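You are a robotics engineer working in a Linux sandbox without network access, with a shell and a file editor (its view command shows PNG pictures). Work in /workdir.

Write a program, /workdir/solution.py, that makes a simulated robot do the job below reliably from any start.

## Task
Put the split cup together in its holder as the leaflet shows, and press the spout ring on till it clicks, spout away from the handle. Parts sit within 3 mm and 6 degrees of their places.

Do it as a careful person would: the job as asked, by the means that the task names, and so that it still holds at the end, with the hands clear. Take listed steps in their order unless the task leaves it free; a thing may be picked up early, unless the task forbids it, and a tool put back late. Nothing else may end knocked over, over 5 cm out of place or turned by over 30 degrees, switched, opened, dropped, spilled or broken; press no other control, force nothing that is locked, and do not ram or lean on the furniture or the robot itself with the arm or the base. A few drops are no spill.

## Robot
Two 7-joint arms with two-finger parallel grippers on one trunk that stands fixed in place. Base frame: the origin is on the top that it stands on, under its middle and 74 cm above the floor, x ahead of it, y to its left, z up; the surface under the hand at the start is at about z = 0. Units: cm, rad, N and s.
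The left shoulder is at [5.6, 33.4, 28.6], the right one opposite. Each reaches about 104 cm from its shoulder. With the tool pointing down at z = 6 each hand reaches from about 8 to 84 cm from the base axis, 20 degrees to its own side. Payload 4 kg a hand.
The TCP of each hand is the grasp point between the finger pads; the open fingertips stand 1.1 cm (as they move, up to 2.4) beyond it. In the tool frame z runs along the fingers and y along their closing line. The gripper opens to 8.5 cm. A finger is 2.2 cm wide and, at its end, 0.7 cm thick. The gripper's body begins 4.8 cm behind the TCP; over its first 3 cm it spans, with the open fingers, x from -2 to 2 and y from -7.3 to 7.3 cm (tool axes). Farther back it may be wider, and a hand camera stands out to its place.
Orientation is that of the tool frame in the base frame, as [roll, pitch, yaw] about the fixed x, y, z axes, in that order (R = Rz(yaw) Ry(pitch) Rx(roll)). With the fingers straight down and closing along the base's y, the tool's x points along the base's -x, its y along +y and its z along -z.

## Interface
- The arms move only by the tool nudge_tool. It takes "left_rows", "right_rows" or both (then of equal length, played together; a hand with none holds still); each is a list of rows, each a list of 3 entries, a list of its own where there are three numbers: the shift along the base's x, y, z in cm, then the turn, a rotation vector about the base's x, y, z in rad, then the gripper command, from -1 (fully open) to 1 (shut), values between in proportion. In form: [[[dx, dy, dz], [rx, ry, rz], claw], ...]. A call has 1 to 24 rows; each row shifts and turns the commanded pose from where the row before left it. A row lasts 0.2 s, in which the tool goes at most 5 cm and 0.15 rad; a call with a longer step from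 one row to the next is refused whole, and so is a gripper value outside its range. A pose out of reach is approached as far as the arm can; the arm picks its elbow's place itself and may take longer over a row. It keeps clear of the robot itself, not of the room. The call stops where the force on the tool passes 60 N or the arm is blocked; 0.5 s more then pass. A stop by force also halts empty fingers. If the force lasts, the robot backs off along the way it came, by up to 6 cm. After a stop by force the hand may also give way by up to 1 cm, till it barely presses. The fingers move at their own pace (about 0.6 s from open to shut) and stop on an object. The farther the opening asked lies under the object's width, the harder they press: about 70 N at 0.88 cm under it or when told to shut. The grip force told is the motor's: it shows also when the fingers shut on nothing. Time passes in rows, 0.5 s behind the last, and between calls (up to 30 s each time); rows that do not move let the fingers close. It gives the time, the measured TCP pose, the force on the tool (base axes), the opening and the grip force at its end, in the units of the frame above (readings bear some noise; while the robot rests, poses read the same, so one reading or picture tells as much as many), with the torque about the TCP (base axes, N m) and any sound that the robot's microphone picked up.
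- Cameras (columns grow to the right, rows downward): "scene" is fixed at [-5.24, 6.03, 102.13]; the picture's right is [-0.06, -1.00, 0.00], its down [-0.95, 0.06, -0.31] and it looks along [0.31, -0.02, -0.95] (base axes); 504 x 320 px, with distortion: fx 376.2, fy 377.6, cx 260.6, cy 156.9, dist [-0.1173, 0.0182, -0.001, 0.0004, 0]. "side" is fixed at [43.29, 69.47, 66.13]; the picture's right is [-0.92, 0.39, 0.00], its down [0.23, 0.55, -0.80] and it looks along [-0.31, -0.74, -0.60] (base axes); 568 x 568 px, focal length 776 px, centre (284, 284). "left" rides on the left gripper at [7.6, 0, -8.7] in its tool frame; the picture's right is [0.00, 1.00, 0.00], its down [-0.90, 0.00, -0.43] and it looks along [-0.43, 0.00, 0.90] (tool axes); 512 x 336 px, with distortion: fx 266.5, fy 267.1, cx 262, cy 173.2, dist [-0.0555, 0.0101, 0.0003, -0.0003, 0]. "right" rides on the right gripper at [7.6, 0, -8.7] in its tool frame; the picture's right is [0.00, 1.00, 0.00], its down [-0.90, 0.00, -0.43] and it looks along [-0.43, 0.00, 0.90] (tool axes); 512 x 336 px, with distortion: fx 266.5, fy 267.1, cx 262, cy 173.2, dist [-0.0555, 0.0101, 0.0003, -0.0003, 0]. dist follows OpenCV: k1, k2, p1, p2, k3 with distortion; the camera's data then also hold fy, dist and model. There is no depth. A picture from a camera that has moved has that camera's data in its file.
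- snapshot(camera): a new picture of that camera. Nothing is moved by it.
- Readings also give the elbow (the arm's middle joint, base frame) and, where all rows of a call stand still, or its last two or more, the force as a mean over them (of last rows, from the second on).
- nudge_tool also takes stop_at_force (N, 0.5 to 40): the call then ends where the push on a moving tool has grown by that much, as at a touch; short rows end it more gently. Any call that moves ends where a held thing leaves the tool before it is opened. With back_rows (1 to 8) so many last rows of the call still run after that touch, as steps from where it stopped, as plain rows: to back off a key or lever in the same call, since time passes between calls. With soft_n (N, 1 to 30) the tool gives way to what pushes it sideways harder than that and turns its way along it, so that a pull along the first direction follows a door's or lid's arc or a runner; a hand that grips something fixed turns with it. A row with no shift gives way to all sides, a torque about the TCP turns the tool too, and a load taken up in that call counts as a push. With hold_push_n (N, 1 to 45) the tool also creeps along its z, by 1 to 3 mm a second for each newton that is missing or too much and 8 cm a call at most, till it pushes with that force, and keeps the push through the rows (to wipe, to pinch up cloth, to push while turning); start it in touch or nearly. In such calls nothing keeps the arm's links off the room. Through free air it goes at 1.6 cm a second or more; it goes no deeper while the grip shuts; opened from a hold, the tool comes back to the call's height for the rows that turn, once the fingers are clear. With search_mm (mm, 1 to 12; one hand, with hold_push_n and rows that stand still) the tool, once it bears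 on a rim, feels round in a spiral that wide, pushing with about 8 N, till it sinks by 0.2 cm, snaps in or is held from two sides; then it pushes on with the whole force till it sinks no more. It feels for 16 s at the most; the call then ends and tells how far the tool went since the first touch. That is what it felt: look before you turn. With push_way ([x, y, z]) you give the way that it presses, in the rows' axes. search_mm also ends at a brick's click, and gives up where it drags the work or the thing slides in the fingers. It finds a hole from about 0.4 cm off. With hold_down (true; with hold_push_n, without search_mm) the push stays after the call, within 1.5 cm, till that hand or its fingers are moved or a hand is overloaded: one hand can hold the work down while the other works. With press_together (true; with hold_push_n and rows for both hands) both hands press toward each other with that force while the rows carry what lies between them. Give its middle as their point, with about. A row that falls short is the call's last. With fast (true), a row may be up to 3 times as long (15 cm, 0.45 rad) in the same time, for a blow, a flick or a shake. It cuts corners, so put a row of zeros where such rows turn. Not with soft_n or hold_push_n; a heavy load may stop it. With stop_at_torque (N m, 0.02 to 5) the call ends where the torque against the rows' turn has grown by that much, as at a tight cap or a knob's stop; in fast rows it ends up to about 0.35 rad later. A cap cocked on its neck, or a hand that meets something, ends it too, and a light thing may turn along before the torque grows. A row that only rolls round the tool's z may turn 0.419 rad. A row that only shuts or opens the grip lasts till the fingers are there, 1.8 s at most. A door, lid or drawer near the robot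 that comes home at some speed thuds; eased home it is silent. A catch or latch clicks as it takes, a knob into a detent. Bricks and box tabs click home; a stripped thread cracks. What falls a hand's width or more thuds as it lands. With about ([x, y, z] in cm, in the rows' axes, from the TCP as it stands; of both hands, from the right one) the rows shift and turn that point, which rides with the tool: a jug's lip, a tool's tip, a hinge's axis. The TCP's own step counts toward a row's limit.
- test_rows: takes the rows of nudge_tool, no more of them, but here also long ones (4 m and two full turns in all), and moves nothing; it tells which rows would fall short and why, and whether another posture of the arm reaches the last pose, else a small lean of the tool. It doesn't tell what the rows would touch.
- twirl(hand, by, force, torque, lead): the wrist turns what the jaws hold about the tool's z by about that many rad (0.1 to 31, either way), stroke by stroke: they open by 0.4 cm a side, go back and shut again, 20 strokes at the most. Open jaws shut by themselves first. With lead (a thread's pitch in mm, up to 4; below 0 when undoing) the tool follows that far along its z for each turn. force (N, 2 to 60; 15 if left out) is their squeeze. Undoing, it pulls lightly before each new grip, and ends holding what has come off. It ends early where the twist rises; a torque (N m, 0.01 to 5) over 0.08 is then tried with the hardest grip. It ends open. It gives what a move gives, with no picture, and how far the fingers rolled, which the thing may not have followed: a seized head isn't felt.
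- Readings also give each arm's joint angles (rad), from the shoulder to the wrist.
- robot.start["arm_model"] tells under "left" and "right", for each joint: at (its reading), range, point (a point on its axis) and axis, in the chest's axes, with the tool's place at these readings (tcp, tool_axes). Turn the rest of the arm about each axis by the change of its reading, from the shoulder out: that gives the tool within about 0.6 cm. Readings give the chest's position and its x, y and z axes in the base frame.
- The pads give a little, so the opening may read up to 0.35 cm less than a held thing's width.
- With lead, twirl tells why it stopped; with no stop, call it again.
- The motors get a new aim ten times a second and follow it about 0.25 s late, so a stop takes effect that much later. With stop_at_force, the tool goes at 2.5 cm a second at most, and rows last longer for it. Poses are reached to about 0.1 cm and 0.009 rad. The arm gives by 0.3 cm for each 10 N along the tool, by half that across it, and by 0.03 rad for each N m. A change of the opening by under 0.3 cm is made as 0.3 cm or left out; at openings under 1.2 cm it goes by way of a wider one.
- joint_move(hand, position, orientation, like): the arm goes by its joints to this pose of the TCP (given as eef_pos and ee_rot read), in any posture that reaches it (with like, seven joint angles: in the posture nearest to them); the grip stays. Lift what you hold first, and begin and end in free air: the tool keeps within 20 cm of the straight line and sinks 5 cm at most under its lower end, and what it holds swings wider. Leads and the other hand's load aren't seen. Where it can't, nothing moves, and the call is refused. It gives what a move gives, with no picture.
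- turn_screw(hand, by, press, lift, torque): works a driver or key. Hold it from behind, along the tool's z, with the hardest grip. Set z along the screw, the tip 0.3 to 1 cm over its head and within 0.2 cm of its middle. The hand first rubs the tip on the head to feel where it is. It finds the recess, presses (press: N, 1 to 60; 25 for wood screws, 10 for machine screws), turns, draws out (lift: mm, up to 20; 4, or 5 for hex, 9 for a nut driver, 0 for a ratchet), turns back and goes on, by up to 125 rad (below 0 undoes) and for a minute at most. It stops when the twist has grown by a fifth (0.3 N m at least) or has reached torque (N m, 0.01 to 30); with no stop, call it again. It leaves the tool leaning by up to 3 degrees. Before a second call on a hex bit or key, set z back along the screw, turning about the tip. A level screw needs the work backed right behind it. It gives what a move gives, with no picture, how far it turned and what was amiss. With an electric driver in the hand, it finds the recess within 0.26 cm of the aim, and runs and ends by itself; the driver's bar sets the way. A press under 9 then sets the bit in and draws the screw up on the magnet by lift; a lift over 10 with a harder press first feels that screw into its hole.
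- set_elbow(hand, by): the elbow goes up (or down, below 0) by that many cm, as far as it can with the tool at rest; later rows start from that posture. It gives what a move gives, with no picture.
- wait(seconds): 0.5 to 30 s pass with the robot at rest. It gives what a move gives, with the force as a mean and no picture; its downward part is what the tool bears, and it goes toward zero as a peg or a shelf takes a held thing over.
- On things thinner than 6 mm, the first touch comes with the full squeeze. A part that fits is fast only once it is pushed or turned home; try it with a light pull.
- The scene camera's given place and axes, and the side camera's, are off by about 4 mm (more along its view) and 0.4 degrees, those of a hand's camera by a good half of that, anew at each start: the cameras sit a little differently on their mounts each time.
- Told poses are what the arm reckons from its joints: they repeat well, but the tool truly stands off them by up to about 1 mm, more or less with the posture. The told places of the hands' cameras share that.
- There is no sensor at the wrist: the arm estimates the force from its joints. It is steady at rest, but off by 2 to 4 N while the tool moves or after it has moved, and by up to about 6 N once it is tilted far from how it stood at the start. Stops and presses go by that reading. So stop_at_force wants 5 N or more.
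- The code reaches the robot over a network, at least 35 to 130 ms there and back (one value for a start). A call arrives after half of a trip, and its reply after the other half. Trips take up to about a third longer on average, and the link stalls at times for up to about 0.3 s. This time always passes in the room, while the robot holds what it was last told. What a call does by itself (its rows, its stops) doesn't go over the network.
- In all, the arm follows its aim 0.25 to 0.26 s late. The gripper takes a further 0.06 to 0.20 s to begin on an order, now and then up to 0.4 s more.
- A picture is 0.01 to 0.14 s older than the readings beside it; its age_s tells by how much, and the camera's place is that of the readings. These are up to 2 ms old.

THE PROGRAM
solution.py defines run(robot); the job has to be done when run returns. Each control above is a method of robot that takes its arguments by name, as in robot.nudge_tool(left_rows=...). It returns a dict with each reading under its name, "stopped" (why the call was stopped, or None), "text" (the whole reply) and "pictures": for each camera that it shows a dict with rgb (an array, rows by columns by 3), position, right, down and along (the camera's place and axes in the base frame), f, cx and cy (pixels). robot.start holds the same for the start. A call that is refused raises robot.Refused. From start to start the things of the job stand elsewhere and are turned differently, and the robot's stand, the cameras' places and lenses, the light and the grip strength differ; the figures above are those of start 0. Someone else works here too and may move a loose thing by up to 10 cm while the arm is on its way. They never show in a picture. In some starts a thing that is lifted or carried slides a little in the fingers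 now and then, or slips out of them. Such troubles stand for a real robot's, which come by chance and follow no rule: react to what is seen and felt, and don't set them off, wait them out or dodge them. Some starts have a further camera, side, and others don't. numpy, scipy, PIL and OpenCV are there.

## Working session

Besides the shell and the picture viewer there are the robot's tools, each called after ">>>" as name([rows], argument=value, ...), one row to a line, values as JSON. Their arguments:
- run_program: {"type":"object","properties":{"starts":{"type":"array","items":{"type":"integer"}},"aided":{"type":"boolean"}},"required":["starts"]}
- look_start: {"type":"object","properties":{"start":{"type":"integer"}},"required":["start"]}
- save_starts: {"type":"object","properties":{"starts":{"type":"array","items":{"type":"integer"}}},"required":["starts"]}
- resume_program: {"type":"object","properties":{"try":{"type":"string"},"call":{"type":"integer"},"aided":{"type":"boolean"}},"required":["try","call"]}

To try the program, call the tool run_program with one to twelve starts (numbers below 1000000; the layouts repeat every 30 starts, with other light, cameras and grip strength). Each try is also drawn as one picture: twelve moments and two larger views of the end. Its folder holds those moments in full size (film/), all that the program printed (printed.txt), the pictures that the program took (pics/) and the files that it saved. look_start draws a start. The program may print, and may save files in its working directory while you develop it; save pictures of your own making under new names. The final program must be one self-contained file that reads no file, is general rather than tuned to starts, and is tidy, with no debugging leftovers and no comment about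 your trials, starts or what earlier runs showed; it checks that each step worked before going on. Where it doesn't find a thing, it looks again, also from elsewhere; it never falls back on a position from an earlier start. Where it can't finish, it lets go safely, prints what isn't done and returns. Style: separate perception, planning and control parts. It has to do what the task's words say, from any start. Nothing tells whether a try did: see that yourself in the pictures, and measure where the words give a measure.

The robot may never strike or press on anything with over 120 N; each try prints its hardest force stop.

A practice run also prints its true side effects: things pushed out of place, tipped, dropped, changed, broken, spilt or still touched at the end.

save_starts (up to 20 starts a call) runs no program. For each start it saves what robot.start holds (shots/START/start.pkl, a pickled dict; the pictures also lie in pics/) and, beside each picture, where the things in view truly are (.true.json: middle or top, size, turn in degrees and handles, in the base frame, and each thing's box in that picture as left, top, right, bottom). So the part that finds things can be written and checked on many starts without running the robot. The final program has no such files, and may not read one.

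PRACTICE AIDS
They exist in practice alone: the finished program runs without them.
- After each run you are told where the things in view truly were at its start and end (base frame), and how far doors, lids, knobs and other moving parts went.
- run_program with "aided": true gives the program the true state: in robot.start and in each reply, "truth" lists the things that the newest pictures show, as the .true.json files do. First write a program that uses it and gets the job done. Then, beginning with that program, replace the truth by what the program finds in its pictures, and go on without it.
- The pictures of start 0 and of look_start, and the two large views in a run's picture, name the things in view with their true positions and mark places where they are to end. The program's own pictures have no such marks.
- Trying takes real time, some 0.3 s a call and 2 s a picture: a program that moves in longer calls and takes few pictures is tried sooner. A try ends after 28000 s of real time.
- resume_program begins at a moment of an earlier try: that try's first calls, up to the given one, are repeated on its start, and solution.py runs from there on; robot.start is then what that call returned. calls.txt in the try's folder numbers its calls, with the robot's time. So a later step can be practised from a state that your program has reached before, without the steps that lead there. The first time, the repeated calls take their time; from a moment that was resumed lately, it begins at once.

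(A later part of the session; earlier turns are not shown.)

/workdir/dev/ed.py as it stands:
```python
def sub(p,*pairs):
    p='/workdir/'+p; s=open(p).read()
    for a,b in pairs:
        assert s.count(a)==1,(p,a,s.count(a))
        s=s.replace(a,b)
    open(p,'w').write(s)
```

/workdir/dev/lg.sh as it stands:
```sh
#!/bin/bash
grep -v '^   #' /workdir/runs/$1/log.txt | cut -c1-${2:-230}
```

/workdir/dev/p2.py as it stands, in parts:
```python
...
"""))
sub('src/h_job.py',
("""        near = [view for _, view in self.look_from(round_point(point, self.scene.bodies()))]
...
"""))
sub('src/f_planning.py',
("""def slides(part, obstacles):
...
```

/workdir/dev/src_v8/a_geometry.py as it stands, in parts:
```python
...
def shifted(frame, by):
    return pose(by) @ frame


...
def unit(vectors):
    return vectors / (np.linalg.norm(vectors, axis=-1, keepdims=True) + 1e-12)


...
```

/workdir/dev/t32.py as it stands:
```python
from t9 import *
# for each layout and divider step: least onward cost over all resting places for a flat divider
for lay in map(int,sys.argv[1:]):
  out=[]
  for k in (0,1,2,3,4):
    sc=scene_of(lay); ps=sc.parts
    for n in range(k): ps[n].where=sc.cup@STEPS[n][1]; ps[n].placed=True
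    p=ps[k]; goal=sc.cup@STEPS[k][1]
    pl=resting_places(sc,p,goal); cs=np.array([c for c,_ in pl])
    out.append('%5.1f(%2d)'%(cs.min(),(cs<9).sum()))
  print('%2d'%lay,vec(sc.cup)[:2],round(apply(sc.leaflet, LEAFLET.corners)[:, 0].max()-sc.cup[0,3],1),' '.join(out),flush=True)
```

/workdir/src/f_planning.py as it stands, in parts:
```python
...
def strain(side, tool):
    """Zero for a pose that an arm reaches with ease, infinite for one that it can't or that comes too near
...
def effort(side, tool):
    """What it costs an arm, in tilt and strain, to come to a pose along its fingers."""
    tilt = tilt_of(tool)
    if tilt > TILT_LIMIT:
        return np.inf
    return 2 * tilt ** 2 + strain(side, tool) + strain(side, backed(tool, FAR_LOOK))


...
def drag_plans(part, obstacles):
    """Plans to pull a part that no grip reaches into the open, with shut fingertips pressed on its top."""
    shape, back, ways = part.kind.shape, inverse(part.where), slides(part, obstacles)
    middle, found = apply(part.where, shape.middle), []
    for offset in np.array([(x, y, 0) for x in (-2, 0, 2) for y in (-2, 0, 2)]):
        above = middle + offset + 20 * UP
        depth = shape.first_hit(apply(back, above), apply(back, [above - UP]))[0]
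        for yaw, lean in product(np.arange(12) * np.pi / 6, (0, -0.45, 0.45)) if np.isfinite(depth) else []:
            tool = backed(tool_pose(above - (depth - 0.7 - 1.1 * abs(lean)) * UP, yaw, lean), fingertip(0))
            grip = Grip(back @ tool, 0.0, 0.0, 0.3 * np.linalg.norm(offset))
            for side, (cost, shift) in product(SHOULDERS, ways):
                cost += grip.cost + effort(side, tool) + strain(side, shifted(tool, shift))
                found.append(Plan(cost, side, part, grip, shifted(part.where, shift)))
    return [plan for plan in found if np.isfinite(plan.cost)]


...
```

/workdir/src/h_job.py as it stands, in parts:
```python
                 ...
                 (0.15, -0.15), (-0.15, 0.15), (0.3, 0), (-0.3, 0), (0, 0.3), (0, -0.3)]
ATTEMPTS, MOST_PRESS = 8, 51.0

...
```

```bash
cd /workdir; cat > /tmp/p.py <<'E'
from ed import sub
sub('src/f_planning.py',
('''    """Plans to pull a part that no grip reaches into the open, with shut fingertips pressed on its top."""
''','''    """Plans to pull a part that no grip reaches into the open, with shut fingertips pressed on its top.
    They slip off least easily from its trailing side."""
'''),
('''                cost += grip.cost + effort(side, tool) + strain(side, shifted(tool, shift))
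''','''                cost += grip.cost + 0.4 * offset @ unit(shift) + effort(side, tool) + strain(side, shifted(tool, shift))
'''))
sub('src/h_job.py',
('ATTEMPTS, MOST_PRESS = 8, 51.0','ATTEMPTS, MOST_PRESS = 12, 51.0'))
E
PYTHONPATH=dev python3 /tmp/p.py; awk 'length>120' src/*.py | grep -v DEV; cd dev; (python3 t9.py $(seq 0 14) > /tmp/a.txt &  python3 t9.py $(seq 15 29) > /tmp/b.txt; wait); cat /tmp/a.txt /tmp/b.txt | cut -c1-220; python3 t32.py 12 13 16; cd ..; dev/build.sh dev/e8.py
```

```text
0 l0.0/t0.0,0.0/w2.4 r0.0/t0.0,0.0/w2.4 l0.0/t0.0,0.0/w2.4 r0.0/t0.0,0.0/w2.4 r0.1/t0.0,0.0/w2.4 r0.1/t0.0,0.0/w1.4 l0.5/t0.2,0.2/w0.4 0.8
1 l0.0/t0.0,0.0/w2.4 l0.0/t0.0,0.0/w2.4 l0.1/t0.0,0.0/w2.4 l0.3/t0.2,0.2/w2.4 l0.2/t0.2,0.2/w2.4 l2.7/t0.2,0.2/w1.4 l0.5/t0.2,0.2/w0.4 0.7
2 r0.2/t0.2,0.2/w2.4 r0.3/t0.2,0.2/w2.4 r0.7/t0.2,0.2/w2.4 r0.7/t0.4,0.4/w2.4 r1.1/t0.4,0.4/w2.4 Sr2.4/t0.4,0.4/w4.4[ 36 -30   2]>r0.0/t0.0,0.0/w1.4 l0.4/t0.0,0.0/w0.4 4.2
3 l0.0/t0.0,0.0/w2.4 l0.0/t0.0,0.0/w2.4 l0.0/t0.0,0.0/w2.4 l0.0/t0.0,0.0/w2.4 l0.0/t0.0,0.0/w2.4 l0.0/t0.0,0.0/w1.4 l0.3/t0.0,0.0/w0.4 0.4
4 r0.1/t0.0,0.0/w2.4 l0.0/t0.0,0.0/w2.4 r0.1/t0.0,0.0/w2.4 r0.2/t0.2,0.2/w2.4 r0.2/t0.2,0.2/w2.4 r2.6/t0.2,0.2/w1.4 r0.2/t0.0,0.0/w0.4 0.5
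5 l0.2/t0.2,0.2/w2.4 l0.0/t0.0,0.0/w2.4 l0.2/t0.2,0.2/w2.4 r0.5/t0.2,0.2/w2.4 l0.4/t0.2,0.2/w2.4 l2.1/t0.0,0.0/w1.4 l0.4/t0.2,0.2/w0.4 0.7
6 l0.2/t0.2,0.2/w2.4 l0.4/t0.0,0.0/w2.4 l0.6/t0.2,0.2/w2.4 l0.7/t0.4,0.4/w2.4 l1.3/t0.4,0.4/w2.4 l0.0/t0.0,0.0/w1.4 r0.4/t0.0,0.0/w0.4 0.4
7 l0.0/t0.0,0.0/w2.4 l0.0/t0.0,0.0/w2.4 l0.0/t0.0,0.0/w2.4 l0.2/t0.2,0.2/w2.4 l0.1/t0.0,0.0/w2.4 r0.0/t0.0,0.0/w1.4 r0.7/t0.2,0.2/w0.4 0.4
8 r0.0/t0.0,0.0/w2.4 r0.0/t0.0,0.0/w2.4 r0.2/t0.2,0.2/w2.4 r0.2/t0.2,0.2/w2.4 r0.2/t0.2,0.2/w2.4 l0.0/t0.0,0.0/w1.4 l0.6/t0.0,0.0/w0.4 0.4
9 l0.3/t0.2,0.2/w2.4 l0.6/t0.0,0.0/w2.4 l0.6/t0.4,0.4/w2.4 l0.9/t0.4,0.4/w2.4 l1.5/t0.6,0.6/w2.4 l0.0/t0.0,0.0/w1.4 l0.4/t0.2,0.2/w0.4 0.5
10 l0.0/t0.0,0.0/w2.4 l0.0/t0.0,0.0/w2.4 l0.0/t0.0,0.0/w2.4 r0.0/t0.0,0.0/w2.4 r0.0/t0.0,0.0/w2.4 l0.0/t0.0,0.0/w1.4 l0.2/t0.0,0.0/w0.4 0.4
11 l0.2/t0.2,0.2/w2.4 l0.0/t0.0,0.0/w2.4 l0.2/t0.2,0.2/w2.4 l0.6/t0.4,0.4/w2.4 l0.7/t0.4,0.4/w2.4 l2.2/t0.2,0.2/w1.4 r0.2/t0.0,0.0/w0.4 0.5
12 l0.2/t0.2,0.2/w2.4 l0.4/t0.0,0.0/w2.4 l0.6/t0.2,0.2/w2.4 l0.7/t0.4,0.4/w2.4 l1.3/t0.4,0.4/w2.4 l3.6/t0.2,0.2/w1.4 l0.2/t0.0,0.0/w0.4 0.5
13 l0.2/t0.2,0.2/w2.4 r0.2/t0.2,0.2/w2.4 l0.3/t0.2,0.2/w2.4 l0.6/t0.4,0.4/w2.4 r0.8/t0.4,0.4/w2.4 Sr0.2/t0.2,0.2/w4.4[ 52 -30   2]>r0.0/t0.0,0.0/w1.4 l0.2/t0.0,0.0/w0.4 6.3
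14 l0.0/t0.0,0.0/w2.4 l0.0/t0.0,0.0/w2.4 l0.0/t0.0,0.0/w2.4 r0.0/t0.0,0.0/w2.4 r0.0/t0.0,0.0/w2.4 r0.0/t0.0,0.0/w1.4 l0.4/t0.2,0.2/w0.4 0.4
15 l0.2/t0.2,0.2/w2.4 l0.5/t0.0,0.0/w2.4 l0.6/t0.4,0.4/w2.4 l0.8/t0.4,0.4/w2.4 r1.4/t0.2,0.2/w2.4 l1.0/t0.4,0.4/w1.4 r0.2/t0.0,0.0/w0.4 1.1
16 r0.0/t0.0,0.0/w2.4 r0.0/t0.0,0.0/w2.4 l0.0/t0.0,0.0/w2.4 r0.1/t0.0,0.0/w2.4 r0.2/t0.2,0.2/w2.4 l0.5/t0.0,0.0/w1.4 r0.9/t0.2,0.2/w0.4 0.5
17 l0.2/t0.2,0.2/w2.4 l0.3/t0.0,0.0/w2.4 r0.4/t0.0,0.0/w2.4 r0.5/t0.2,0.2/w2.4 l0.7/t0.4,0.4/w2.4 l0.2/t0.0,0.0/w1.4 r0.2/t0.0,0.0/w0.4 0.4
18 l0.0/t0.0,0.0/w2.4 l0.0/t0.0,0.0/w2.4 l0.0/t0.0,0.0/w2.4 l0.2/t0.2,0.2/w2.4 l0.1/t0.0,0.0/w2.4 l1.8/t0.0,0.0/w1.4 r0.3/t0.0,0.0/w0.4 0.7
19 l0.0/t0.0,0.0/w2.4 l0.0/t0.0,0.0/w2.4 l0.0/t0.0,0.0/w2.4 l0.2/t0.2,0.2/w2.4 l0.0/t0.0,0.0/w2.4 r0.2/t0.2,0.2/w1.4 r0.2/t0.0,0.0/w0.4 0.4
20 l0.2/t0.2,0.2/w2.4 l0.0/t0.0,0.0/w2.4 l0.2/t0.2,0.2/w2.4 r0.6/t0.0,0.0/w2.4 l0.7/t0.4,0.4/w2.4 r0.3/t0.0,0.0/w1.4 r0.2/t0.0,0.0/w0.4 0.4
21 l0.2/t0.2,0.2/w2.4 l0.2/t0.0,0.0/w2.4 l0.4/t0.2,0.2/w2.4 l0.6/t0.4,0.4/w2.4 l1.0/t0.4,0.4/w2.4 r0.0/t0.0,0.0/w1.4 r0.3/t0.0,0.0/w0.4 0.4
22 r0.1/t0.0,0.0/w2.4 r0.0/t0.0,0.0/w2.4 l0.0/t0.0,0.0/w2.4 r0.0/t0.0,0.0/w2.4 r0.0/t0.0,0.0/w2.4 l0.2/t0.2,0.2/w1.4 r0.2/t0.0,0.0/w0.4 0.5
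23 l0.0/t0.0,0.0/w2.4 l0.0/t0.0,0.0/w2.4 l0.2/t0.2,0.2/w2.4 l0.3/t0.2,0.2/w2.4 l0.2/t0.2,0.2/w2.4 l0.2/t0.2,0.2/w1.4 r0.3/t0.0,0.0/w0.4 0.4
24 l0.0/t0.0,0.0/w2.4 r0.0/t0.0,0.0/w2.4 l0.0/t0.0,0.0/w2.4 r0.0/t0.0,0.0/w2.4 r0.2/t0.2,0.2/w2.4 l0.0/t0.0,0.0/w1.4 r0.3/t0.0,0.0/w0.4 0.4
25 l0.0/t0.0,0.0/w2.4 l0.0/t0.0,0.0/w2.4 l0.0/t0.0,0.0/w2.4 r0.0/t0.0,0.0/w2.4 r0.1/t0.0,0.0/w2.4 l0.0/t0.0,0.0/w1.4 l0.3/t0.0,0.0/w0.4 0.4
26 r0.2/t0.2,0.2/w2.4 r0.1/t0.0,0.0/w2.4 r0.2/t0.2,0.2/w2.4 r0.5/t0.2,0.2/w2.4 r0.6/t0.4,0.4/w2.4 l0.0/t0.0,0.0/w1.4 r0.4/t0.0,0.0/w0.4 0.5
27 l0.2/t0.2,0.2/w2.4 l0.1/t0.0,0.0/w2.4 l0.3/t0.2,0.2/w2.4 l0.6/t0.4,0.4/w2.4 r0.7/t0.2,0.2/w2.4 r0.0/t0.0,0.0/w1.4 l0.9/t0.0,0.0/w0.4 0.5
28 r0.0/t0.0,0.0/w2.4 r0.0/t0.0,0.0/w2.4 r0.1/t0.0,0.0/w2.4 r0.2/t0.2,0.2/w2.4 r0.2/t0.2,0.2/w2.4 l0.7/t0.4,0.4/w1.4 r0.4/t0.2,0.2/w0.4 0.5
29 l0.0/t0.0,0.0/w2.4 r0.0/t0.0,0.0/w2.4 l0.0/t0.0,0.0/w2.4 r0.0/t0.0,0.0/w2.4 r0.0/t0.0,0.0/w2.4 r0.6/t0.4,0.4/w1.4 r0.2/t0.0,0.0/w0.4 0.4
12 [30.  0.] 31.0   4.5( 4)   4.7( 4)   4.4( 6)  12.0( 0)   4.4( 6)
13 [30.  5.] 33.9   4.6( 6)  12.0( 0)   4.5( 8)  12.0( 0)   4.4( 8)
16 [25. -5.] 36.5   4.8( 2)   4.8( 2)   4.4( 6)   4.4( 4)   4.4( 6)
2226 solution.py
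```

>>> run_program(starts=[212,215,216,226,222,223,196,185,189,206,181,187], aided=true)

```text
start 212: the program ran to its end; ended at 1730 s after 909 calls; force stops 0; side effects: none; picture: runs/038_start212/film.png
truly, at the start (base frame, cm): medium divider middle [14.1, 20.1, 5.4], turned -175.0 degrees; narrow divider middle [7.7, 19.5, 5.4], turned -175.0 degrees; wide divider middle [17.2, 20.4, 5.4], turned -175.0 degrees; medium divider middle [20.4, 20.7, 5.4], turned -175.0 degrees; narrow divider middle [10.9, 19.8, 5.4], turned -175.0 degrees; cup handle middle [8.1, 2.0, 2.4], turned 177.0 degrees; spout ring middle [27.3, -11.9, 1.2], turned 39.0 degrees; cup leaflet middle [48.0, 5.0, 13.3], turned -89.0 degrees; split cup middle [20.0, 4.4, 4.6], turned -180.0 degrees; divider rack middle [14.1, 20.1, 1.3], turned -85.0 degrees
truly, at the end (base frame, cm): medium divider middle [21.5, 4.9, 5.8], turned 180.0 degrees; narrow divider middle [17.0, 5.0, 5.8], turned 180.0 degrees; wide divider middle [20.1, 4.9, 5.8], turned 180.0 degrees; medium divider middle [18.5, 4.9, 5.8], turned 0.0 degrees; narrow divider middle [23.1, 5.0, 5.8], turned 180.0 degrees; cup handle middle [20.0, -2.3, 5.2], turned 0.0 degrees; spout ring middle [20.0, 5.8, 9.0], turned -179.0 degrees
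Trouble: DROPPED.
Trouble: the right hand was stopped: stopped in row 2 (right hand): the force on the tool changed by as much as was asked; the commanded pose now lies on the row's line, as far along as the tool got.
Trouble: the fingers did not close on the pink divider as they should.
Trouble: DROPPED.
Trouble: DROPPED.
The cup is assembled.

start 215: the program ran to its end; ended at 1467 s after 777 calls; force stops 0; side effects: none; picture: runs/038_start215/film.png
truly, at the start (base frame, cm): medium divider middle [25.9, 23.2, 5.4], turned -179.0 degrees; narrow divider middle [19.5, 23.1, 5.4], turned -179.0 degrees; wide divider middle [29.1, 23.2, 5.4], turned -179.0 degrees; medium divider middle [32.3, 23.2, 5.4], turned -179.0 degrees; narrow divider middle [22.7, 23.1, 5.4], turned -179.0 degrees; cup handle middle [39.8, -5.8, 2.4], turned -153.0 degrees; spout ring middle [11.1, -18.6, 1.2], turned -6.0 degrees; split cup middle [30.0, -0.6, 4.6], turned -180.0 degrees; cup leaflet middle [54.4, 7.5, 13.3], turned -90.0 degrees; divider rack middle [25.9, 23.2, 1.3], turned -89.0 degrees
truly, at the end (base frame, cm): medium divider middle [28.5, 0.0, 5.8], turned 180.0 degrees; narrow divider middle [27.0, 0.1, 5.8], turned 0.0 degrees; wide divider middle [29.9, 0.0, 5.8], turned 180.0 degrees; medium divider middle [31.5, 0.0, 5.8], turned 180.0 degrees; narrow divider middle [33.0, -0.1, 5.8], turned 180.0 degrees; cup handle middle [30.0, -7.3, 5.2], turned -180.0 degrees; spout ring middle [30.0, 0.8, 9.0], turned -180.0 degrees; divider rack middle [25.9, 23.2, 1.3], turned -89.0 degrees
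Trouble: DROPPED.
Trouble: DROPPED.
Trouble: the blue divider slipped out of the fingers.
Trouble: DROPPED.
Trouble: the spout ring slipped out of the fingers.
Trouble: the spout ring slipped out of the fingers.
Trouble: the spout ring is not where it was.
Trouble: the spout ring slipped out of the fingers.
The cup is assembled.

start 216: the program ran to its end; ended at 3758 s after 2269 calls; force stops 0; side effects: none; picture: runs/038_start216/film.png
truly, at the start (base frame, cm): medium divider middle [23.6, 29.3, 5.4], turned -176.0 degrees; narrow divider middle [17.2, 28.9, 5.4], turned -176.0 degrees; wide divider middle [26.8, 29.5, 5.4], turned -176.0 degrees; medium divider middle [30.0, 29.7, 5.4], turned -176.0 degrees; narrow divider middle [20.4, 29.1, 5.4], turned -176.0 degrees; cup handle middle [24.0, -11.0, 2.4], turned -96.0 degrees; spout ring middle [29.2, -28.6, 1.2], turned -133.0 degrees; cup leaflet middle [50.1, -6.4, 13.3], turned -92.0 degrees; split cup middle [25.0, 4.4, 4.6], turned -180.0 degrees; divider rack middle [23.6, 29.3, 1.3], turned -86.0 degrees
truly, at the end (base frame, cm): medium divider middle [23.6, 29.3, 5.4], turned -176.0 degrees; narrow divider middle [17.2, 28.9, 5.4], turned -176.0 degrees; wide divider middle [44.0, 26.1, 0.5], turned 46.0 degrees; medium divider middle [44.0, 26.0, 0.2], turned 51.0 degrees; narrow divider middle [20.4, 29.1, 5.4], turned -176.0 degrees; cup handle middle [24.0, -11.0, 2.4], turned -96.0 degrees; spout ring middle [29.2, -28.6, 1.2], turned -133.0 degrees; divider rack middle [23.6, 29.3, 1.3], turned -86.0 degrees
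Trouble: DROPPED.
Trouble: the yellow divider is not seen in the fingers.
Trouble: the yellow divider does not enter.
Trouble: the yellow divider does not enter.
Trouble: the yellow divider does not enter.
Trouble: the yellow divider does not enter.
Trouble: the yellow divider does not enter.
Trouble: the yellow divider does not enter.
Trouble: the yellow divider does not enter.
Trouble: the yellow divider does not enter.
Trouble: the yellow divider does not enter.
Trouble: the yellow divider does not enter.
Stopped: 12 attempts failed.
Not in place: yellow divider, pink divider, pink divider, blue divider, blue divider, handle, spout ring.

start 226: the program ran to its end; ended at 1460 s after 830 calls; force stops 0; side effects: none; picture: runs/038_start226/film.png
truly, at the start (base frame, cm): medium divider middle [25.7, 18.7, 5.4], turned 177.0 degrees; narrow divider middle [19.3, 19.0, 5.4], turned 177.0 degrees; wide divider middle [28.9, 18.5, 5.4], turned 177.0 degrees; medium divider middle [32.1, 18.3, 5.4], turned 177.0 degrees; narrow divider middle [22.5, 18.9, 5.4], turned 177.0 degrees; cup handle middle [20.5, -16.4, 2.4], turned 87.0 degrees; spout ring middle [24.8, -33.8, 1.2], turned -58.0 degrees; cup leaflet middle [50.2, -6.4, 13.3], turned -94.0 degrees; split cup middle [25.0, -5.6, 4.6], turned -180.0 degrees; divider rack middle [25.7, 18.7, 1.3], turned -93.0 degrees
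truly, at the end (base frame, cm): medium divider middle [23.6, -4.9, 5.8], turned -1.0 degrees; narrow divider middle [22.0, -5.0, 5.8], turned 180.0 degrees; wide divider middle [25.1, -5.0, 5.8], turned -1.0 degrees; medium divider middle [26.5, -5.0, 5.8], turned -1.0 degrees; narrow divider middle [28.0, -5.0, 5.8], turned -1.0 degrees; cup handle middle [24.9, -12.3, 5.2], turned 179.0 degrees; spout ring middle [25.0, -4.2, 9.0], turned -180.0 degrees; divider rack middle [25.7, 18.7, 1.3], turned -93.0 degrees
Trouble: DROPPED.
Trouble: DROPPED.
Trouble: the blue divider is not where it was.
Trouble: the blue divider slipped out of the fingers.
Trouble: the blue divider slipped out of the fingers.
Trouble: DROPPED.
Trouble: the handle slipped out of the fingers.
Trouble: the spout ring slipped out of the fingers.
The cup is assembled.

start 222: the program ran to its end; ended at 1234 s after 673 calls; force stops 0; side effects: none; picture: runs/038_start222/film.png
truly, at the start (base frame, cm): medium divider middle [22.8, 27.0, 5.4], turned 167.0 degrees; narrow divider middle [16.5, 28.4, 5.4], turned 167.0 degrees; wide divider middle [25.9, 26.3, 5.4], turned 167.0 degrees; medium divider middle [29.0, 25.6, 5.4], turned 167.0 degrees; narrow divider middle [19.7, 27.7, 5.4], turned 167.0 degrees; cup handle middle [19.9, -3.2, 2.4], turned -19.0 degrees; spout ring middle [20.7, -19.6, 1.2], turned -84.0 degrees; cup leaflet middle [49.7, -10.1, 13.3], turned -94.0 degrees; split cup middle [30.0, -0.6, 4.6], turned -180.0 degrees; divider rack middle [22.8, 27.0, 1.3], turned -103.0 degrees
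truly, at the end (base frame, cm): medium divider middle [31.5, -0.1, 5.8], turned -180.0 degrees; narrow divider middle [27.0, -0.1, 5.8], turned -180.0 degrees; wide divider middle [30.0, -0.1, 5.8], turned -180.0 degrees; medium divider middle [28.5, -0.1, 5.8], turned 0.0 degrees; narrow divider middle [33.0, -0.1, 5.8], turned -180.0 degrees; cup handle middle [30.0, -7.4, 5.2], turned 0.0 degrees; spout ring middle [30.0, 0.7, 9.0], turned -180.0 degrees; divider rack middle [22.8, 27.0, 1.3], turned -103.0 degrees
Trouble: DROPPED.
Trouble: DROPPED.
Trouble: the pink divider slipped out of the fingers.
Trouble: the handle slipped out of the fingers.
Trouble: the handle slipped out of the fingers.
The cup is assembled.

start 223: the program ran to its end; ended at 1376 s after 744 calls; force stops 0; side effects: none; picture: runs/038_start223/film.png
truly, at the start (base frame, cm): medium divider middle [24.3, 26.4, 5.4], turned 141.0 degrees; narrow divider middle [19.3, 30.5, 5.4], turned 141.0 degrees; wide divider middle [26.7, 24.4, 5.4], turned 141.0 degrees; medium divider middle [29.2, 22.4, 5.4], turned 141.0 degrees; narrow divider middle [21.8, 28.4, 5.4], turned 141.0 degrees; cup handle middle [12.9, 0.7, 2.4], turned 179.0 degrees; spout ring middle [33.7, -22.4, 1.2], turned -2.0 degrees; split cup middle [30.0, 4.4, 4.6], turned -180.0 degrees; cup leaflet middle [50.9, 15.1, 13.3], turned -99.0 degrees; divider rack middle [24.3, 26.4, 1.3], turned -129.0 degrees
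truly, at the end (base frame, cm): medium divider middle [31.5, 5.0, 5.8], turned 180.0 degrees; narrow divider middle [33.0, 4.9, 5.8], turned 0.0 degrees; wide divider middle [30.0, 5.0, 5.8], turned 180.0 degrees; medium divider middle [28.5, 5.0, 5.8], turned 0.0 degrees; narrow divider middle [27.0, 5.0, 5.8], turned -180.0 degrees; cup handle middle [30.0, -2.3, 5.2], turned 180.0 degrees; spout ring middle [30.0, 5.8, 9.0], turned -180.0 degrees; divider rack middle [24.6, 26.1, 1.3], turned -129.0 degrees; cup leaflet middle [50.9, 15.1, 13.3], turned -99.0 degrees
Trouble: DROPPED.
Trouble: DROPPED.
Trouble: DROPPED.
Trouble: the handle slipped out of the fingers.
Trouble: DROPPED.
The cup is assembled.

start 196: the program ran to its end; ended at 1056 s after 600 calls; force stops 0; side effects: none; picture: runs/038_start196/film.png
truly, at the start (base frame, cm): medium divider middle [25.7, 18.7, 5.4], turned 177.0 degrees; narrow divider middle [19.3, 19.1, 5.4], turned 177.0 degrees; wide divider middle [28.9, 18.5, 5.4], turned 177.0 degrees; medium divider middle [32.1, 18.3, 5.4], turned 177.0 degrees; narrow divider middle [22.5, 18.9, 5.4], turned 177.0 degrees; cup handle middle [20.5, -16.4, 2.4], turned 87.0 degrees; spout ring middle [24.8, -33.8, 1.2], turned -58.0 degrees; cup leaflet middle [50.2, -6.4, 13.3], turned -94.0 degrees; split cup middle [25.0, -5.6, 4.6], turned -180.0 degrees; divider rack middle [25.7, 18.7, 1.3], turned -93.0 degrees
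truly, at the end (base frame, cm): medium divider middle [26.5, -4.9, 5.8], turned 0.0 degrees; narrow divider middle [22.0, -5.0, 5.8], turned 180.0 degrees; wide divider middle [25.0, -5.0, 5.8], turned 180.0 degrees; medium divider middle [23.5, -5.0, 5.8], turned 180.0 degrees; narrow divider middle [28.0, -5.0, 5.8], turned -1.0 degrees; cup handle middle [25.0, -12.3, 5.2], turned 180.0 degrees; spout ring middle [25.1, -4.2, 9.0], turned 179.0 degrees; divider rack middle [25.7, 18.7, 1.3], turned -93.0 degrees
Trouble: DROPPED.
Trouble: DROPPED.
Trouble: DROPPED.
Trouble: DROPPED.
The cup is assembled.

start 185: the program ran to its end; ended at 1132 s after 673 calls; force stops 0; side effects: none; picture: runs/038_start185/film.png
truly, at the start (base frame, cm): medium divider middle [25.9, 23.2, 5.4], turned -179.0 degrees; narrow divider middle [19.5, 23.1, 5.4], turned -179.0 degrees; wide divider middle [29.1, 23.2, 5.4], turned -179.0 degrees; medium divider middle [32.3, 23.2, 5.4], turned -179.0 degrees; narrow divider middle [22.7, 23.1, 5.4], turned -179.0 degrees; cup handle middle [39.8, -5.8, 2.4], turned -153.0 degrees; spout ring middle [11.1, -18.6, 1.2], turned -6.0 degrees; split cup middle [30.0, -0.6, 4.6], turned -180.0 degrees; cup leaflet middle [54.4, 7.5, 13.3], turned -90.0 degrees; divider rack middle [25.9, 23.2, 1.3], turned -89.0 degrees
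truly, at the end (base frame, cm): medium divider middle [31.6, 0.0, 5.8], turned -180.0 degrees; narrow divider middle [33.0, 0.1, 5.8], turned -180.0 degrees; wide divider middle [30.1, 0.1, 5.8], turned 0.0 degrees; medium divider middle [28.5, 0.0, 5.8], turned -180.0 degrees; narrow divider middle [27.0, 0.0, 5.8], turned -180.0 degrees; cup handle middle [30.1, -7.3, 5.2], turned -180.0 degrees; spout ring middle [30.1, 0.8, 9.0], turned 180.0 degrees; divider rack middle [26.0, 23.2, 1.3], turned -89.0 degrees
Trouble: DROPPED.
Trouble: the yellow divider is not where it was.
Trouble: DROPPED.
Trouble: the left hand was stopped: stopped in row 7 (left hand): the held thing left the tool; the commanded pose is now the measured one.
The cup is assembled.

start 189: the program ran to its end; ended at 1029 s after 589 calls; force stops 0; side effects: none; picture: runs/038_start189/film.png
truly, at the start (base frame, cm): medium divider middle [23.1, 29.7, 5.4], turned -161.0 degrees; narrow divider middle [17.1, 27.7, 5.4], turned -161.0 degrees; wide divider middle [26.1, 30.7, 5.4], turned -161.0 degrees; medium divider middle [29.2, 31.8, 5.4], turned -161.0 degrees; narrow divider middle [20.1, 28.7, 5.4], turned -161.0 degrees; cup handle middle [22.4, -8.2, 2.4], turned -81.0 degrees; spout ring middle [31.3, -27.4, 1.2], turned 41.0 degrees; cup leaflet middle [48.2, 9.7, 13.3], turned -82.0 degrees; split cup middle [25.0, 4.4, 4.6], turned -180.0 degrees; divider rack middle [23.1, 29.7, 1.3], turned -71.0 degrees
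truly, at the end (base frame, cm): medium divider middle [26.5, 4.9, 5.8], turned 180.0 degrees; narrow divider middle [22.0, 4.9, 5.8], turned 180.0 degrees; wide divider middle [25.0, 4.9, 5.8], turned 0.0 degrees; medium divider middle [23.5, 4.9, 5.8], turned 180.0 degrees; narrow divider middle [28.0, 5.0, 5.8], turned 180.0 degrees; cup handle middle [24.9, -2.3, 5.2], turned 180.0 degrees; spout ring middle [25.0, 5.8, 9.0], turned 180.0 degrees; divider rack middle [23.1, 29.7, 1.3], turned -71.0 degrees
Trouble: DROPPED.
Trouble: DROPPED.
Trouble: DROPPED.
The cup is assembled.

start 206: the program ran to its end; ended at 1010 s after 544 calls; force stops 0; side effects: none; picture: runs/038_start206/film.png
truly, at the start (base frame, cm): medium divider middle [9.2, 14.7, 5.4], turned 172.0 degrees; narrow divider middle [2.9, 15.5, 5.4], turned 172.0 degrees; wide divider middle [12.4, 14.2, 5.4], turned 172.0 degrees; medium divider middle [15.6, 13.8, 5.4], turned 172.0 degrees; narrow divider middle [6.0, 15.1, 5.4], turned 172.0 degrees; cup handle middle [22.7, -12.9, 2.4], turned 88.0 degrees; spout ring middle [27.8, -29.2, 1.2], turned -73.0 degrees; cup leaflet middle [41.0, 6.7, 13.3], turned -79.0 degrees; split cup middle [15.0, -0.6, 4.6], turned -180.0 degrees
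truly, at the end (base frame, cm): medium divider middle [13.5, -0.1, 5.8], turned 0.0 degrees; narrow divider middle [12.0, -0.1, 5.8], turned 0.0 degrees; wide divider middle [15.0, -0.1, 5.8], turned -1.0 degrees; medium divider middle [16.5, -0.1, 5.8], turned -1.0 degrees; narrow divider middle [18.0, 0.0, 5.8], turned 180.0 degrees; cup handle middle [15.0, -7.4, 5.2], turned 180.0 degrees; spout ring middle [15.0, 0.7, 9.0], turned -179.0 degrees
Trouble: DROPPED.
Trouble: DROPPED.
Trouble: the blue divider slipped out of the fingers.
Trouble: DROPPED.
The cup is assembled.

start 181: the program ran to its end; ended at 854 s after 520 calls; force stops 0; side effects: none; picture: runs/038_start181/film.png
truly, at the start (base frame, cm): medium divider middle [30.9, 25.7, 5.4], turned 154.0 degrees; narrow divider middle [25.1, 28.5, 5.4], turned 154.0 degrees; wide divider middle [33.7, 24.2, 5.4], turned 154.0 degrees; medium divider middle [36.6, 22.8, 5.4], turned 154.0 degrees; narrow divider middle [28.0, 27.1, 5.4], turned 154.0 degrees; cup handle middle [31.2, -5.1, 2.4], turned -61.0 degrees; spout ring middle [16.9, -22.3, 1.2], turned -10.0 degrees; split cup middle [35.0, 4.4, 4.6], turned -180.0 degrees; cup leaflet middle [59.9, -5.9, 13.3], turned -78.0 degrees; divider rack middle [30.9, 25.7, 1.3], turned -116.0 degrees
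truly, at the end (base frame, cm): medium divider middle [33.6, 5.0, 5.8], turned 180.0 degrees; narrow divider middle [38.0, 4.9, 5.8], turned 180.0 degrees; wide divider middle [35.0, 4.9, 5.8], turned 180.0 degrees; medium divider middle [36.6, 4.9, 5.8], turned 180.0 degrees; narrow divider middle [32.1, 5.0, 5.8], turned 0.0 degrees; cup handle middle [35.0, -2.3, 5.2], turned 180.0 degrees; spout ring middle [35.0, 5.8, 9.0], turned 180.0 degrees; divider rack middle [30.9, 25.7, 1.3], turned -116.0 degrees
Trouble: DROPPED.
Trouble: DROPPED.
The cup is assembled.

start 187: the program ran to its end; ended at 1076 s after 596 calls; force stops 0; side effects: none; picture: runs/038_start187/film.png
truly, at the start (base frame, cm): medium divider middle [34.0, 24.2, 5.4], turned 146.0 degrees; narrow divider middle [28.7, 27.7, 5.4], turned 146.0 degrees; wide divider middle [36.7, 22.4, 5.4], turned 146.0 degrees; medium divider middle [39.3, 20.6, 5.4], turned 146.0 degrees; narrow divider middle [31.4, 26.0, 5.4], turned 146.0 degrees; cup handle middle [32.2, -14.4, 2.4], turned 31.0 degrees; spout ring middle [29.0, -28.6, 1.2], turned 136.0 degrees; split cup middle [35.0, 4.4, 4.6], turned -180.0 degrees; cup leaflet middle [58.5, 0.0, 13.3], turned -92.0 degrees; divider rack middle [34.0, 24.2, 1.3], turned -124.0 degrees
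truly, at the end (base frame, cm): medium divider middle [36.5, 5.0, 5.8], turned 180.0 degrees; narrow divider middle [37.9, 5.1, 5.8], turned 180.0 degrees; wide divider middle [35.0, 5.0, 5.8], turned 180.0 degrees; medium divider middle [33.5, 5.1, 5.8], turned 0.0 degrees; narrow divider middle [32.0, 5.1, 5.8], turned 180.0 degrees; cup handle middle [35.0, -2.2, 5.2], turned 0.0 degrees; spout ring middle [35.0, 5.9, 9.0], turned 180.0 degrees; divider rack middle [34.0, 24.2, 1.3], turned -124.0 degrees
Trouble: DROPPED.
Trouble: DROPPED.
Trouble: the pink divider slipped out of the fingers.
Trouble: DROPPED.
Trouble: the handle slipped out of the fingers.
The cup is assembled.
```

```bash
cd /workdir; dev/lg.sh 038_start216 200 | grep -vE "^(LOOKS|CAL|ENTRY.*BLOCK|OFF)" | head -90
```

```text
SPOUT 2.99 at 2.0 here 2.98
SCENE [('yellow divider', array([26.78, 29.43,  3.82])), ('pink divider', array([30.01, 29.64,  3.97])), ('pink divider', array([23.55, 29.41,  3.58])), ('blue divider', array([17.15, 28.89,  4.14])),
PLAN left 0.18 yellow divider [26.78 29.43  0.62  0.06  0.13  3.82] grip 2.4 4.2 0.0 tilt 0.2 0.2 to [25.   5.   5.8]
FOLLOW yellow divider [0.78] [26.75 29.56  0.6  -0.07  0.28  3.63] was [26.78 29.43  0.62  0.06  0.13  3.82]
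FOLLOW yellow divider [0.83] [26.6  29.53  0.56  0.02  1.15  3.56] was [26.75 29.56  0.6  -0.07  0.28  3.63]
WILLDROP 14
GRIP [-0.03  0.03  0.02  0.41  0.12 -0.09] 2.41 [ 0.7 -0.7 -0.2]
TROUBLE DROPPED
SPOUT 2.04 at 0.0 here 2.04
TRACES yellow divider [[29.1, 29.7, 2.0]] [26.33 18.58 32.74]
FALLEN yellow divider [249, 249]
FOUND yellow divider 0.73 [  27.2    28.91    2.55  -32.61   -2.92 -169.12] askew
SCENE [('yellow divider', array([  27.2 ,   28.91, -169.12])), ('pink divider', array([23.53, 29.45,  3.67])), ('pink divider', array([30.29, 29.81,  2.78])), ('blue divider', array([17.12, 28.96,  3.
PLAN left 1.84 yellow divider [  27.2    28.91    2.55  -32.61   -2.92 -169.12] grip 2.4 4.2 0.0 tilt 0.18 0.2 to [25.   5.   5.8]
FOLLOW yellow divider [0.98] [  27.13   28.93    2.55  -32.21   -2.51 -169.11] was [  27.2    28.91    2.55  -32.61   -2.92 -169.12]
FOLLOW yellow divider [0.91] [  27.22   28.86    2.51  -31.46   -2.89 -169.22] was [  27.13   28.93    2.55  -32.21   -2.51 -169.11]
GRIP [ 0.01 -0.    0.06  0.26  0.24  0.04] 2.41 [ 1.1 -1.5  0.2]
AIM [  0.26   0.21  12.68  -0.72  -0.34 178.44] x [-0.026  0.01   0.003 -0.     0.     0.    -0.036 -0.013 -0.175  0.002  0.005  0.027] [0.84 0.4  0.39] [86 38 54] 0 -0.25
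TROUBLE the yellow divider is not seen in the fingers
SPOUT 2.09 at 0.0 here 2.09
TRACES yellow divider [[43.1, 24.7, 2.0]] [46.236 28.119 -1.138]
FALLEN yellow divider [380, 380]
FOUND yellow divider 0.71 [  46.73   28.56    0.3   101.39   41.1  -101.41] flat
TRACES pink divider [] [30.287 29.813  0.628]
FALLEN pink divider [-111, -111]
FOUND pink divider 0.0 [  28.55    7.84    2.28  -15.77  106.81 -132.47] askew
SCENE [('yellow divider', array([  46.73,   28.56, -101.41])), ('pink divider', array([23.49, 29.41,  3.65])), ('pink divider', None), ('blue divider', array([17.09, 28.96,  3.23])), ('blue divider', 
PLAN left 4.11 yellow divider [  46.73   28.56    0.3   101.39   41.1  -101.41] grip 2.4 4.2 1.2 tilt 0.8 0.77 to [25.   5.   5.8]
FOLLOW yellow divider [0.78] [  46.67   28.57    0.35  101.39   41.1  -101.42] was [  46.73   28.56    0.3   101.39   41.1  -101.41]
FOLLOW yellow divider [0.77] [  46.63   28.53    0.4   101.37   41.1  -101.42] was [  46.67   28.57    0.35  101.39   41.1  -101.42]
GRIP [ 0.05  0.04  1.14  0.22 -0.2  -0.18] 2.44 [ 1.5 -3.1  0.7]
AIM [ -0.07   0.05  12.62  -0.31   1.36 179.86] x [ 0.014 -0.012 -0.02  -0.     0.    -0.    -0.042 -0.072 -0.04  -0.007  0.002  0.014] [1.   0.83 0.85] [ 10  97 122] 0 0
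AIM [ -0.06   0.06   9.59  -0.22   0.37 179.98] x [ 0.003 -0.016  0.023 -0.     0.     0.    -0.048  0.002  0.026 -0.003  0.003 -0.   ] [1.   0.61 0.87] [ 23  61 122] 0 0
AIM [  -0.13    0.1     8.94   -0.53    0.03 -179.98] x [ 0.005 -0.021  0.021 -0.001  0.     0.    -0.021  0.019 -0.034  0.001 -0.001  0.001] [1.   0.43 0.88] [ 26  40 122] 0 0
AIM [  0.02   0.01   8.86   0.27  -0.54 179.97] x [-0.012  0.003  0.04   0.     0.    -0.    -0.002 -0.023 -0.043  0.001 -0.001 -0.001] [1.   0.59 0.87] [ 28  51 120] 0 0
AIM [  0.16   0.01   8.84  -0.73  -0.32 179.88] x [ 0.015 -0.012  0.022  0.001  0.    -0.     0.039 -0.011  0.073 -0.    -0.    -0.   ] [1.   0.4  0.84] [ 28  35 121] 0 0
AIM [ -0.13  -0.03   8.9   -0.66  -0.29 179.88] x [ 0.004 -0.027  0.035  0.001  0.    -0.    -0.053  0.019 -0.079  0.001  0.001  0.   ] [1.   0.48 0.88] [ 25  43 121] 0 0
AIM [   0.05    0.13    8.83    0.37    0.03 -179.74] x [ 0.017 -0.025  0.048  0.001 -0.    -0.001  0.039  0.002  0.063  0.002  0.001  0.001] [1.   0.43 0.86] [ 28  38 120] 0 0
AIM [   0.05   -0.18    8.9     0.52    0.53 -179.81] x [ 0.004 -0.031  0.014  0.002  0.    -0.001  0.016 -0.015  0.01  -0.001 -0.002 -0.001] [1.   0.52 0.83] [ 27  47 120] 0 0
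AIM [   0.16    0.1     8.92    0.26    0.03 -179.7 ] x [ 0.026 -0.062  0.022  0.001  0.    -0.     0.016  0.023 -0.018 -0.002  0.001 -0.001] [1.   0.43 0.85] [ 28  38 122] 0 0
AIM [  -0.11   -0.22    8.89    0.42    0.29 -179.76] x [ 0.008 -0.04  -0.002  0.002  0.    -0.001 -0.017  0.009  0.013  0.002  0.002 -0.001] [1.   0.49 0.85] [ 24  45 122] 0 0
AIM [  0.19  -0.09   8.88  -0.46  -0.69 179.76] x [ 0.015 -0.046  0.033  0.002  0.    -0.001 -0.037  0.006 -0.052 -0.002  0.001  0.   ] [1.   0.44 0.86] [ 28  38 120] 0 0
AIM [  -0.24    0.14    8.87   -0.43    0.64 -179.71] x [ 0.046 -0.041  0.03   0.002  0.    -0.001  0.07  -0.03   0.022  0.002 -0.001  0.   ] [1.   0.45 0.85] [ 26  42 122] 0 0
AIM [   0.31   -0.04    8.9     0.36    0.49 -179.71] x [ 0.028 -0.034  0.024  0.002  0.    -0.    -0.035  0.026  0.014 -0.003 -0.    -0.002] [1.   0.4  0.87] [ 31  34 122] 0 0
AIM [ -0.24   0.02   8.88  -0.54   0.31 179.66] x [ 0.009 -0.057  0.037  0.002  0.    -0.001 -0.018  0.002  0.009  0.002 -0.     0.   ] [1.   0.54 0.88] [ 23  49 123] 0 0
AIM [   0.07    0.33    8.86    0.36    0.8  -179.96] x [ 0.016 -0.015  0.048  0.001  0.    -0.    -0.004 -0.03  -0.     0.002  0.002  0.   ] [1.   0.42 0.88] [ 29  39 123] 0 0
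AIM [   0.04   -0.06    8.96    0.16    1.21 -179.73] x [ 0.002 -0.033  0.026  0.002 -0.    -0.001 -0.015 -0.011 -0.014  0.004  0.001 -0.011] [1.   0.44 0.85] [ 25  40 121] 0 0
TROUBLE the yellow divider does not enter
SPOUT 2.08 at 0.0 here 2.08
TRACES yellow divider [[43.9, 25.5, 2.0]] [47.391 29.376  0.379]
FALLEN yellow divider [380, 380]
FOUND yellow divider 0.72 [  47.56   29.51    0.29  100.57   42.05 -100.59] flat
TRACES pink divider [] [30.287 29.813  0.628]
FALLEN pink divider [-156, -80]
FOUND pink divider 0.0 [ 29.27   8.43   5.02 120.08  -2.91 -16.68] askew
SCENE [('yellow divider', array([  47.56,   29.51, -100.59])), ('pink divider', array([23.49, 29.42,  3.67])), ('pink divider', None), ('blue divider', array([17.11, 28.97,  3.42])), ('blue divider', 
PLAN right 4.12 yellow divider [  47.56   29.51    0.29  100.57   42.05 -100.59] grip 2.4 4.2 1.2 tilt 0.8 0.77 to [25.   5.   5.8]
FOLLOW yellow divider [0.78] [  47.54   29.49    0.34  100.6    42.01 -100.63] was [  47.56   29.51    0.29  100.57   42.05 -100.59]
FOLLOW yellow divider [0.76] [  47.51   29.42    0.4   100.64   41.95 -100.69] was [  47.54   29.49    0.34  100.6    42.01 -100.63]
GRIP [ 0.08  0.01  1.14 -0.03  0.49  0.12] 2.44 [0.8 0.3 0.4]
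AIM [  -0.06    0.23   12.64    0.43    1.28 -179.74] x [ 0.007 -0.09  -0.012  0.    -0.    -0.    -0.043 -0.001  0.004  0.011 -0.001 -0.011] [1.   0.88 0.9 ] [  7  91 121] 0 0
AIM [  0.06   0.02   9.62  -0.83  -0.45 179.93] x [-0.007 -0.065  0.034  0.001 -0.    -0.001 -0.029  0.005 -0.114  0.003  0.     0.   ] [1.   0.51 0.94] [ 22  49 123] 0 0
AIM [ -0.06  -0.01   8.86  -0.61   0.1  179.86] x [-0.001 -0.043  0.026  0.001 -0.    -0.     0.046 -0.017  0.06   0.002  0.002  0.001] [1.   0.42 0.9 ] [ 25  38 120] 0 0
AIM [ -0.07   0.03   8.9   -0.34  -0.74 179.83] x [-0.012 -0.036  0.047  0.001 -0.    -0.    -0.065  0.011 -0.015 -0.002  0.002 -0.   ] [1.   0.46 0.93] [ 24  41 122] 0 0
AIM [  0.18  -0.     8.91  -0.29  -0.33 179.9 ] x [-0.012 -0.049  0.048  0.001 -0.    -0.    -0.001  0.002  0.03   0.    -0.     0.002] [1.   0.39 0.9 ] [ 26  34 119] 0 0
AIM [  -0.08    0.03    8.91    0.47    0.52 -179.53] x [ 0.002 -0.054  0.05   0.001 -0.    -0.     0.027 -0.007 -0.     0.001 -0.    -0.001] [1.   0.46 0.92] [ 25  41 121] 0 0
AIM [ -0.03   0.11   8.94  -0.16  -0.09 179.93] x [ 0.005 -0.038  0.063  0.001 -0.    -0.    -0.031 -0.011 -0.07   0.002  0.     0.002] [1.   0.46 0.92] [ 25  41 120] 0 0
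AIM [  0.04  -0.21   8.81  -0.28  -0.03 179.98] x [-0.011 -0.056  0.052  0.002 -0.    -0.    -0.006  0.026  0.043 -0.005  0.001 -0.002] [1.   0.54 0.9 ] [ 25  48 118] 0 0
AIM [   0.13    0.15    8.86    0.56    0.14 -179.98] x [ 0.009 -0.054  0.046  0.001 -0.    -0.     0.018  0.001  0.007  0.001  0.003  0.002] [1.   0.49 0.9 ] [ 26  44 118] 0 0
AIM [  -0.18   -0.06    8.93   -0.28    0.7  -179.97] x [-0.006 -0.05   0.049  0.002 -0.    -0.     0.016 -0.02  -0.026 -0.001 -0.002 -0.001] [1.   0.49 0.9 ] [ 22  45 118] 0 0
AIM [  0.25  -0.18   8.88  -0.5   -0.1  179.58] x [ 0.01  -0.052  0.034  0.002  0.    -0.     0.014  0.027  0.009 -0.002  0.002 -0.   ] [1.   0.48 0.91] [ 26  42 120] 0 0
AIM [ -0.17   0.2    8.89   0.23  -0.65 179.97] x [-0.006 -0.043  0.054  0.001 -0.    -0.    -0.008 -0.031  0.028  0.002 -0.001  0.001] [1.   0.41 0.92] [ 24  38 121] 0 0
AIM [   0.33   -0.09    8.95    0.59    0.06 -179.93] x [ 0.003 -0.047  0.057  0.001 -0.    -0.    -0.026  0.002 -0.053 -0.001  0.001 -0.   ] [1.   0.38 0.89] [ 28  32 116] 0 0
AIM [  -0.36    0.01    8.89   -0.19    0.29 -179.92] x [ 0.006 -0.032  0.049  0.001 -0.    -0.    -0.002 -0.003  0.023 -0.001 -0.001  0.   ] [1.   0.37 0.91] [ 21  34 119] 0 0
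AIM [ -0.06   0.33   8.84  -0.09  -0.34 179.69] x [ 0.012 -0.063  0.049  0.001  0.    -0.     0.012  0.03  -0.01  -0.     0.003  0.001] [1.   0.39 0.92] [ 25  37 121] 0 0
AIM [   0.02   -0.43    8.93    0.14   -0.65 -179.85] x [-0.03  -0.053 -0.007  0.001 -0.    -0.     0.002 -0.031  0.022  0.004 -0.003 -0.003] [1.   0.48 0.89] [ 24  46 118] 0 0
TROUBLE the yellow divider does not enter
SPOUT 2.26 at 0.0 here 2.26
TRACES yellow divider [[43.8, 25.6, 2.0]] [47.323 29.499  0.394]
FALLEN yellow divider [410, 410]
FOUND yellow divider 0.75 [  47.48   29.62    0.3   101.02   41.53 -101.04] flat
TRACES pink divider [] [30.287 29.813  0.628]
FALLEN pink divider [-123, -67]
FOUND pink divider 0.0 [28.55  7.   -4.18 -8.14 -3.38 31.43] askew
SCENE [('yellow divider', array([  47.48,   29.62, -101.04])), ('pink divider', array([  23.51,   29.39, -176.41])), ('pink divider', None), ('blue divider', array([  17.12,   28.95, -176.65])), ('blu
PLAN left 5.61 yellow divider [  47.48   29.62    0.3   101.02   41.53 -101.04] grip 2.4 4.2 1.2 tilt 0.8 0.77 to [25.   5.   5.8]
FOLLOW yellow divider [0.78] [  47.45   29.58    0.35  101.04   41.5  -101.07] was [  47.48   29.62    0.3   101.02   41.53 -101.04]
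FOLLOW yellow divider [0.75] [  47.4    29.55    0.4   101.03   41.5  -101.07] was [  47.45   29.58    0.35  101.04   41.5  -101.07]
GRIP [ 0.07 -0.04  1.13 -0.01 -0.03 -0.01] 2.44 [-0.5 -2.7  5.6]
AIM [ -0.09  -0.04  12.56  -0.27   0.91 179.87] x [ 0.007 -0.086 -0.019  0.    -0.    -0.    -0.09  -0.034 -0.048 -0.006  0.004  0.01 ] [1.   0.87 0.88] [  8  96 122] 0 0
```

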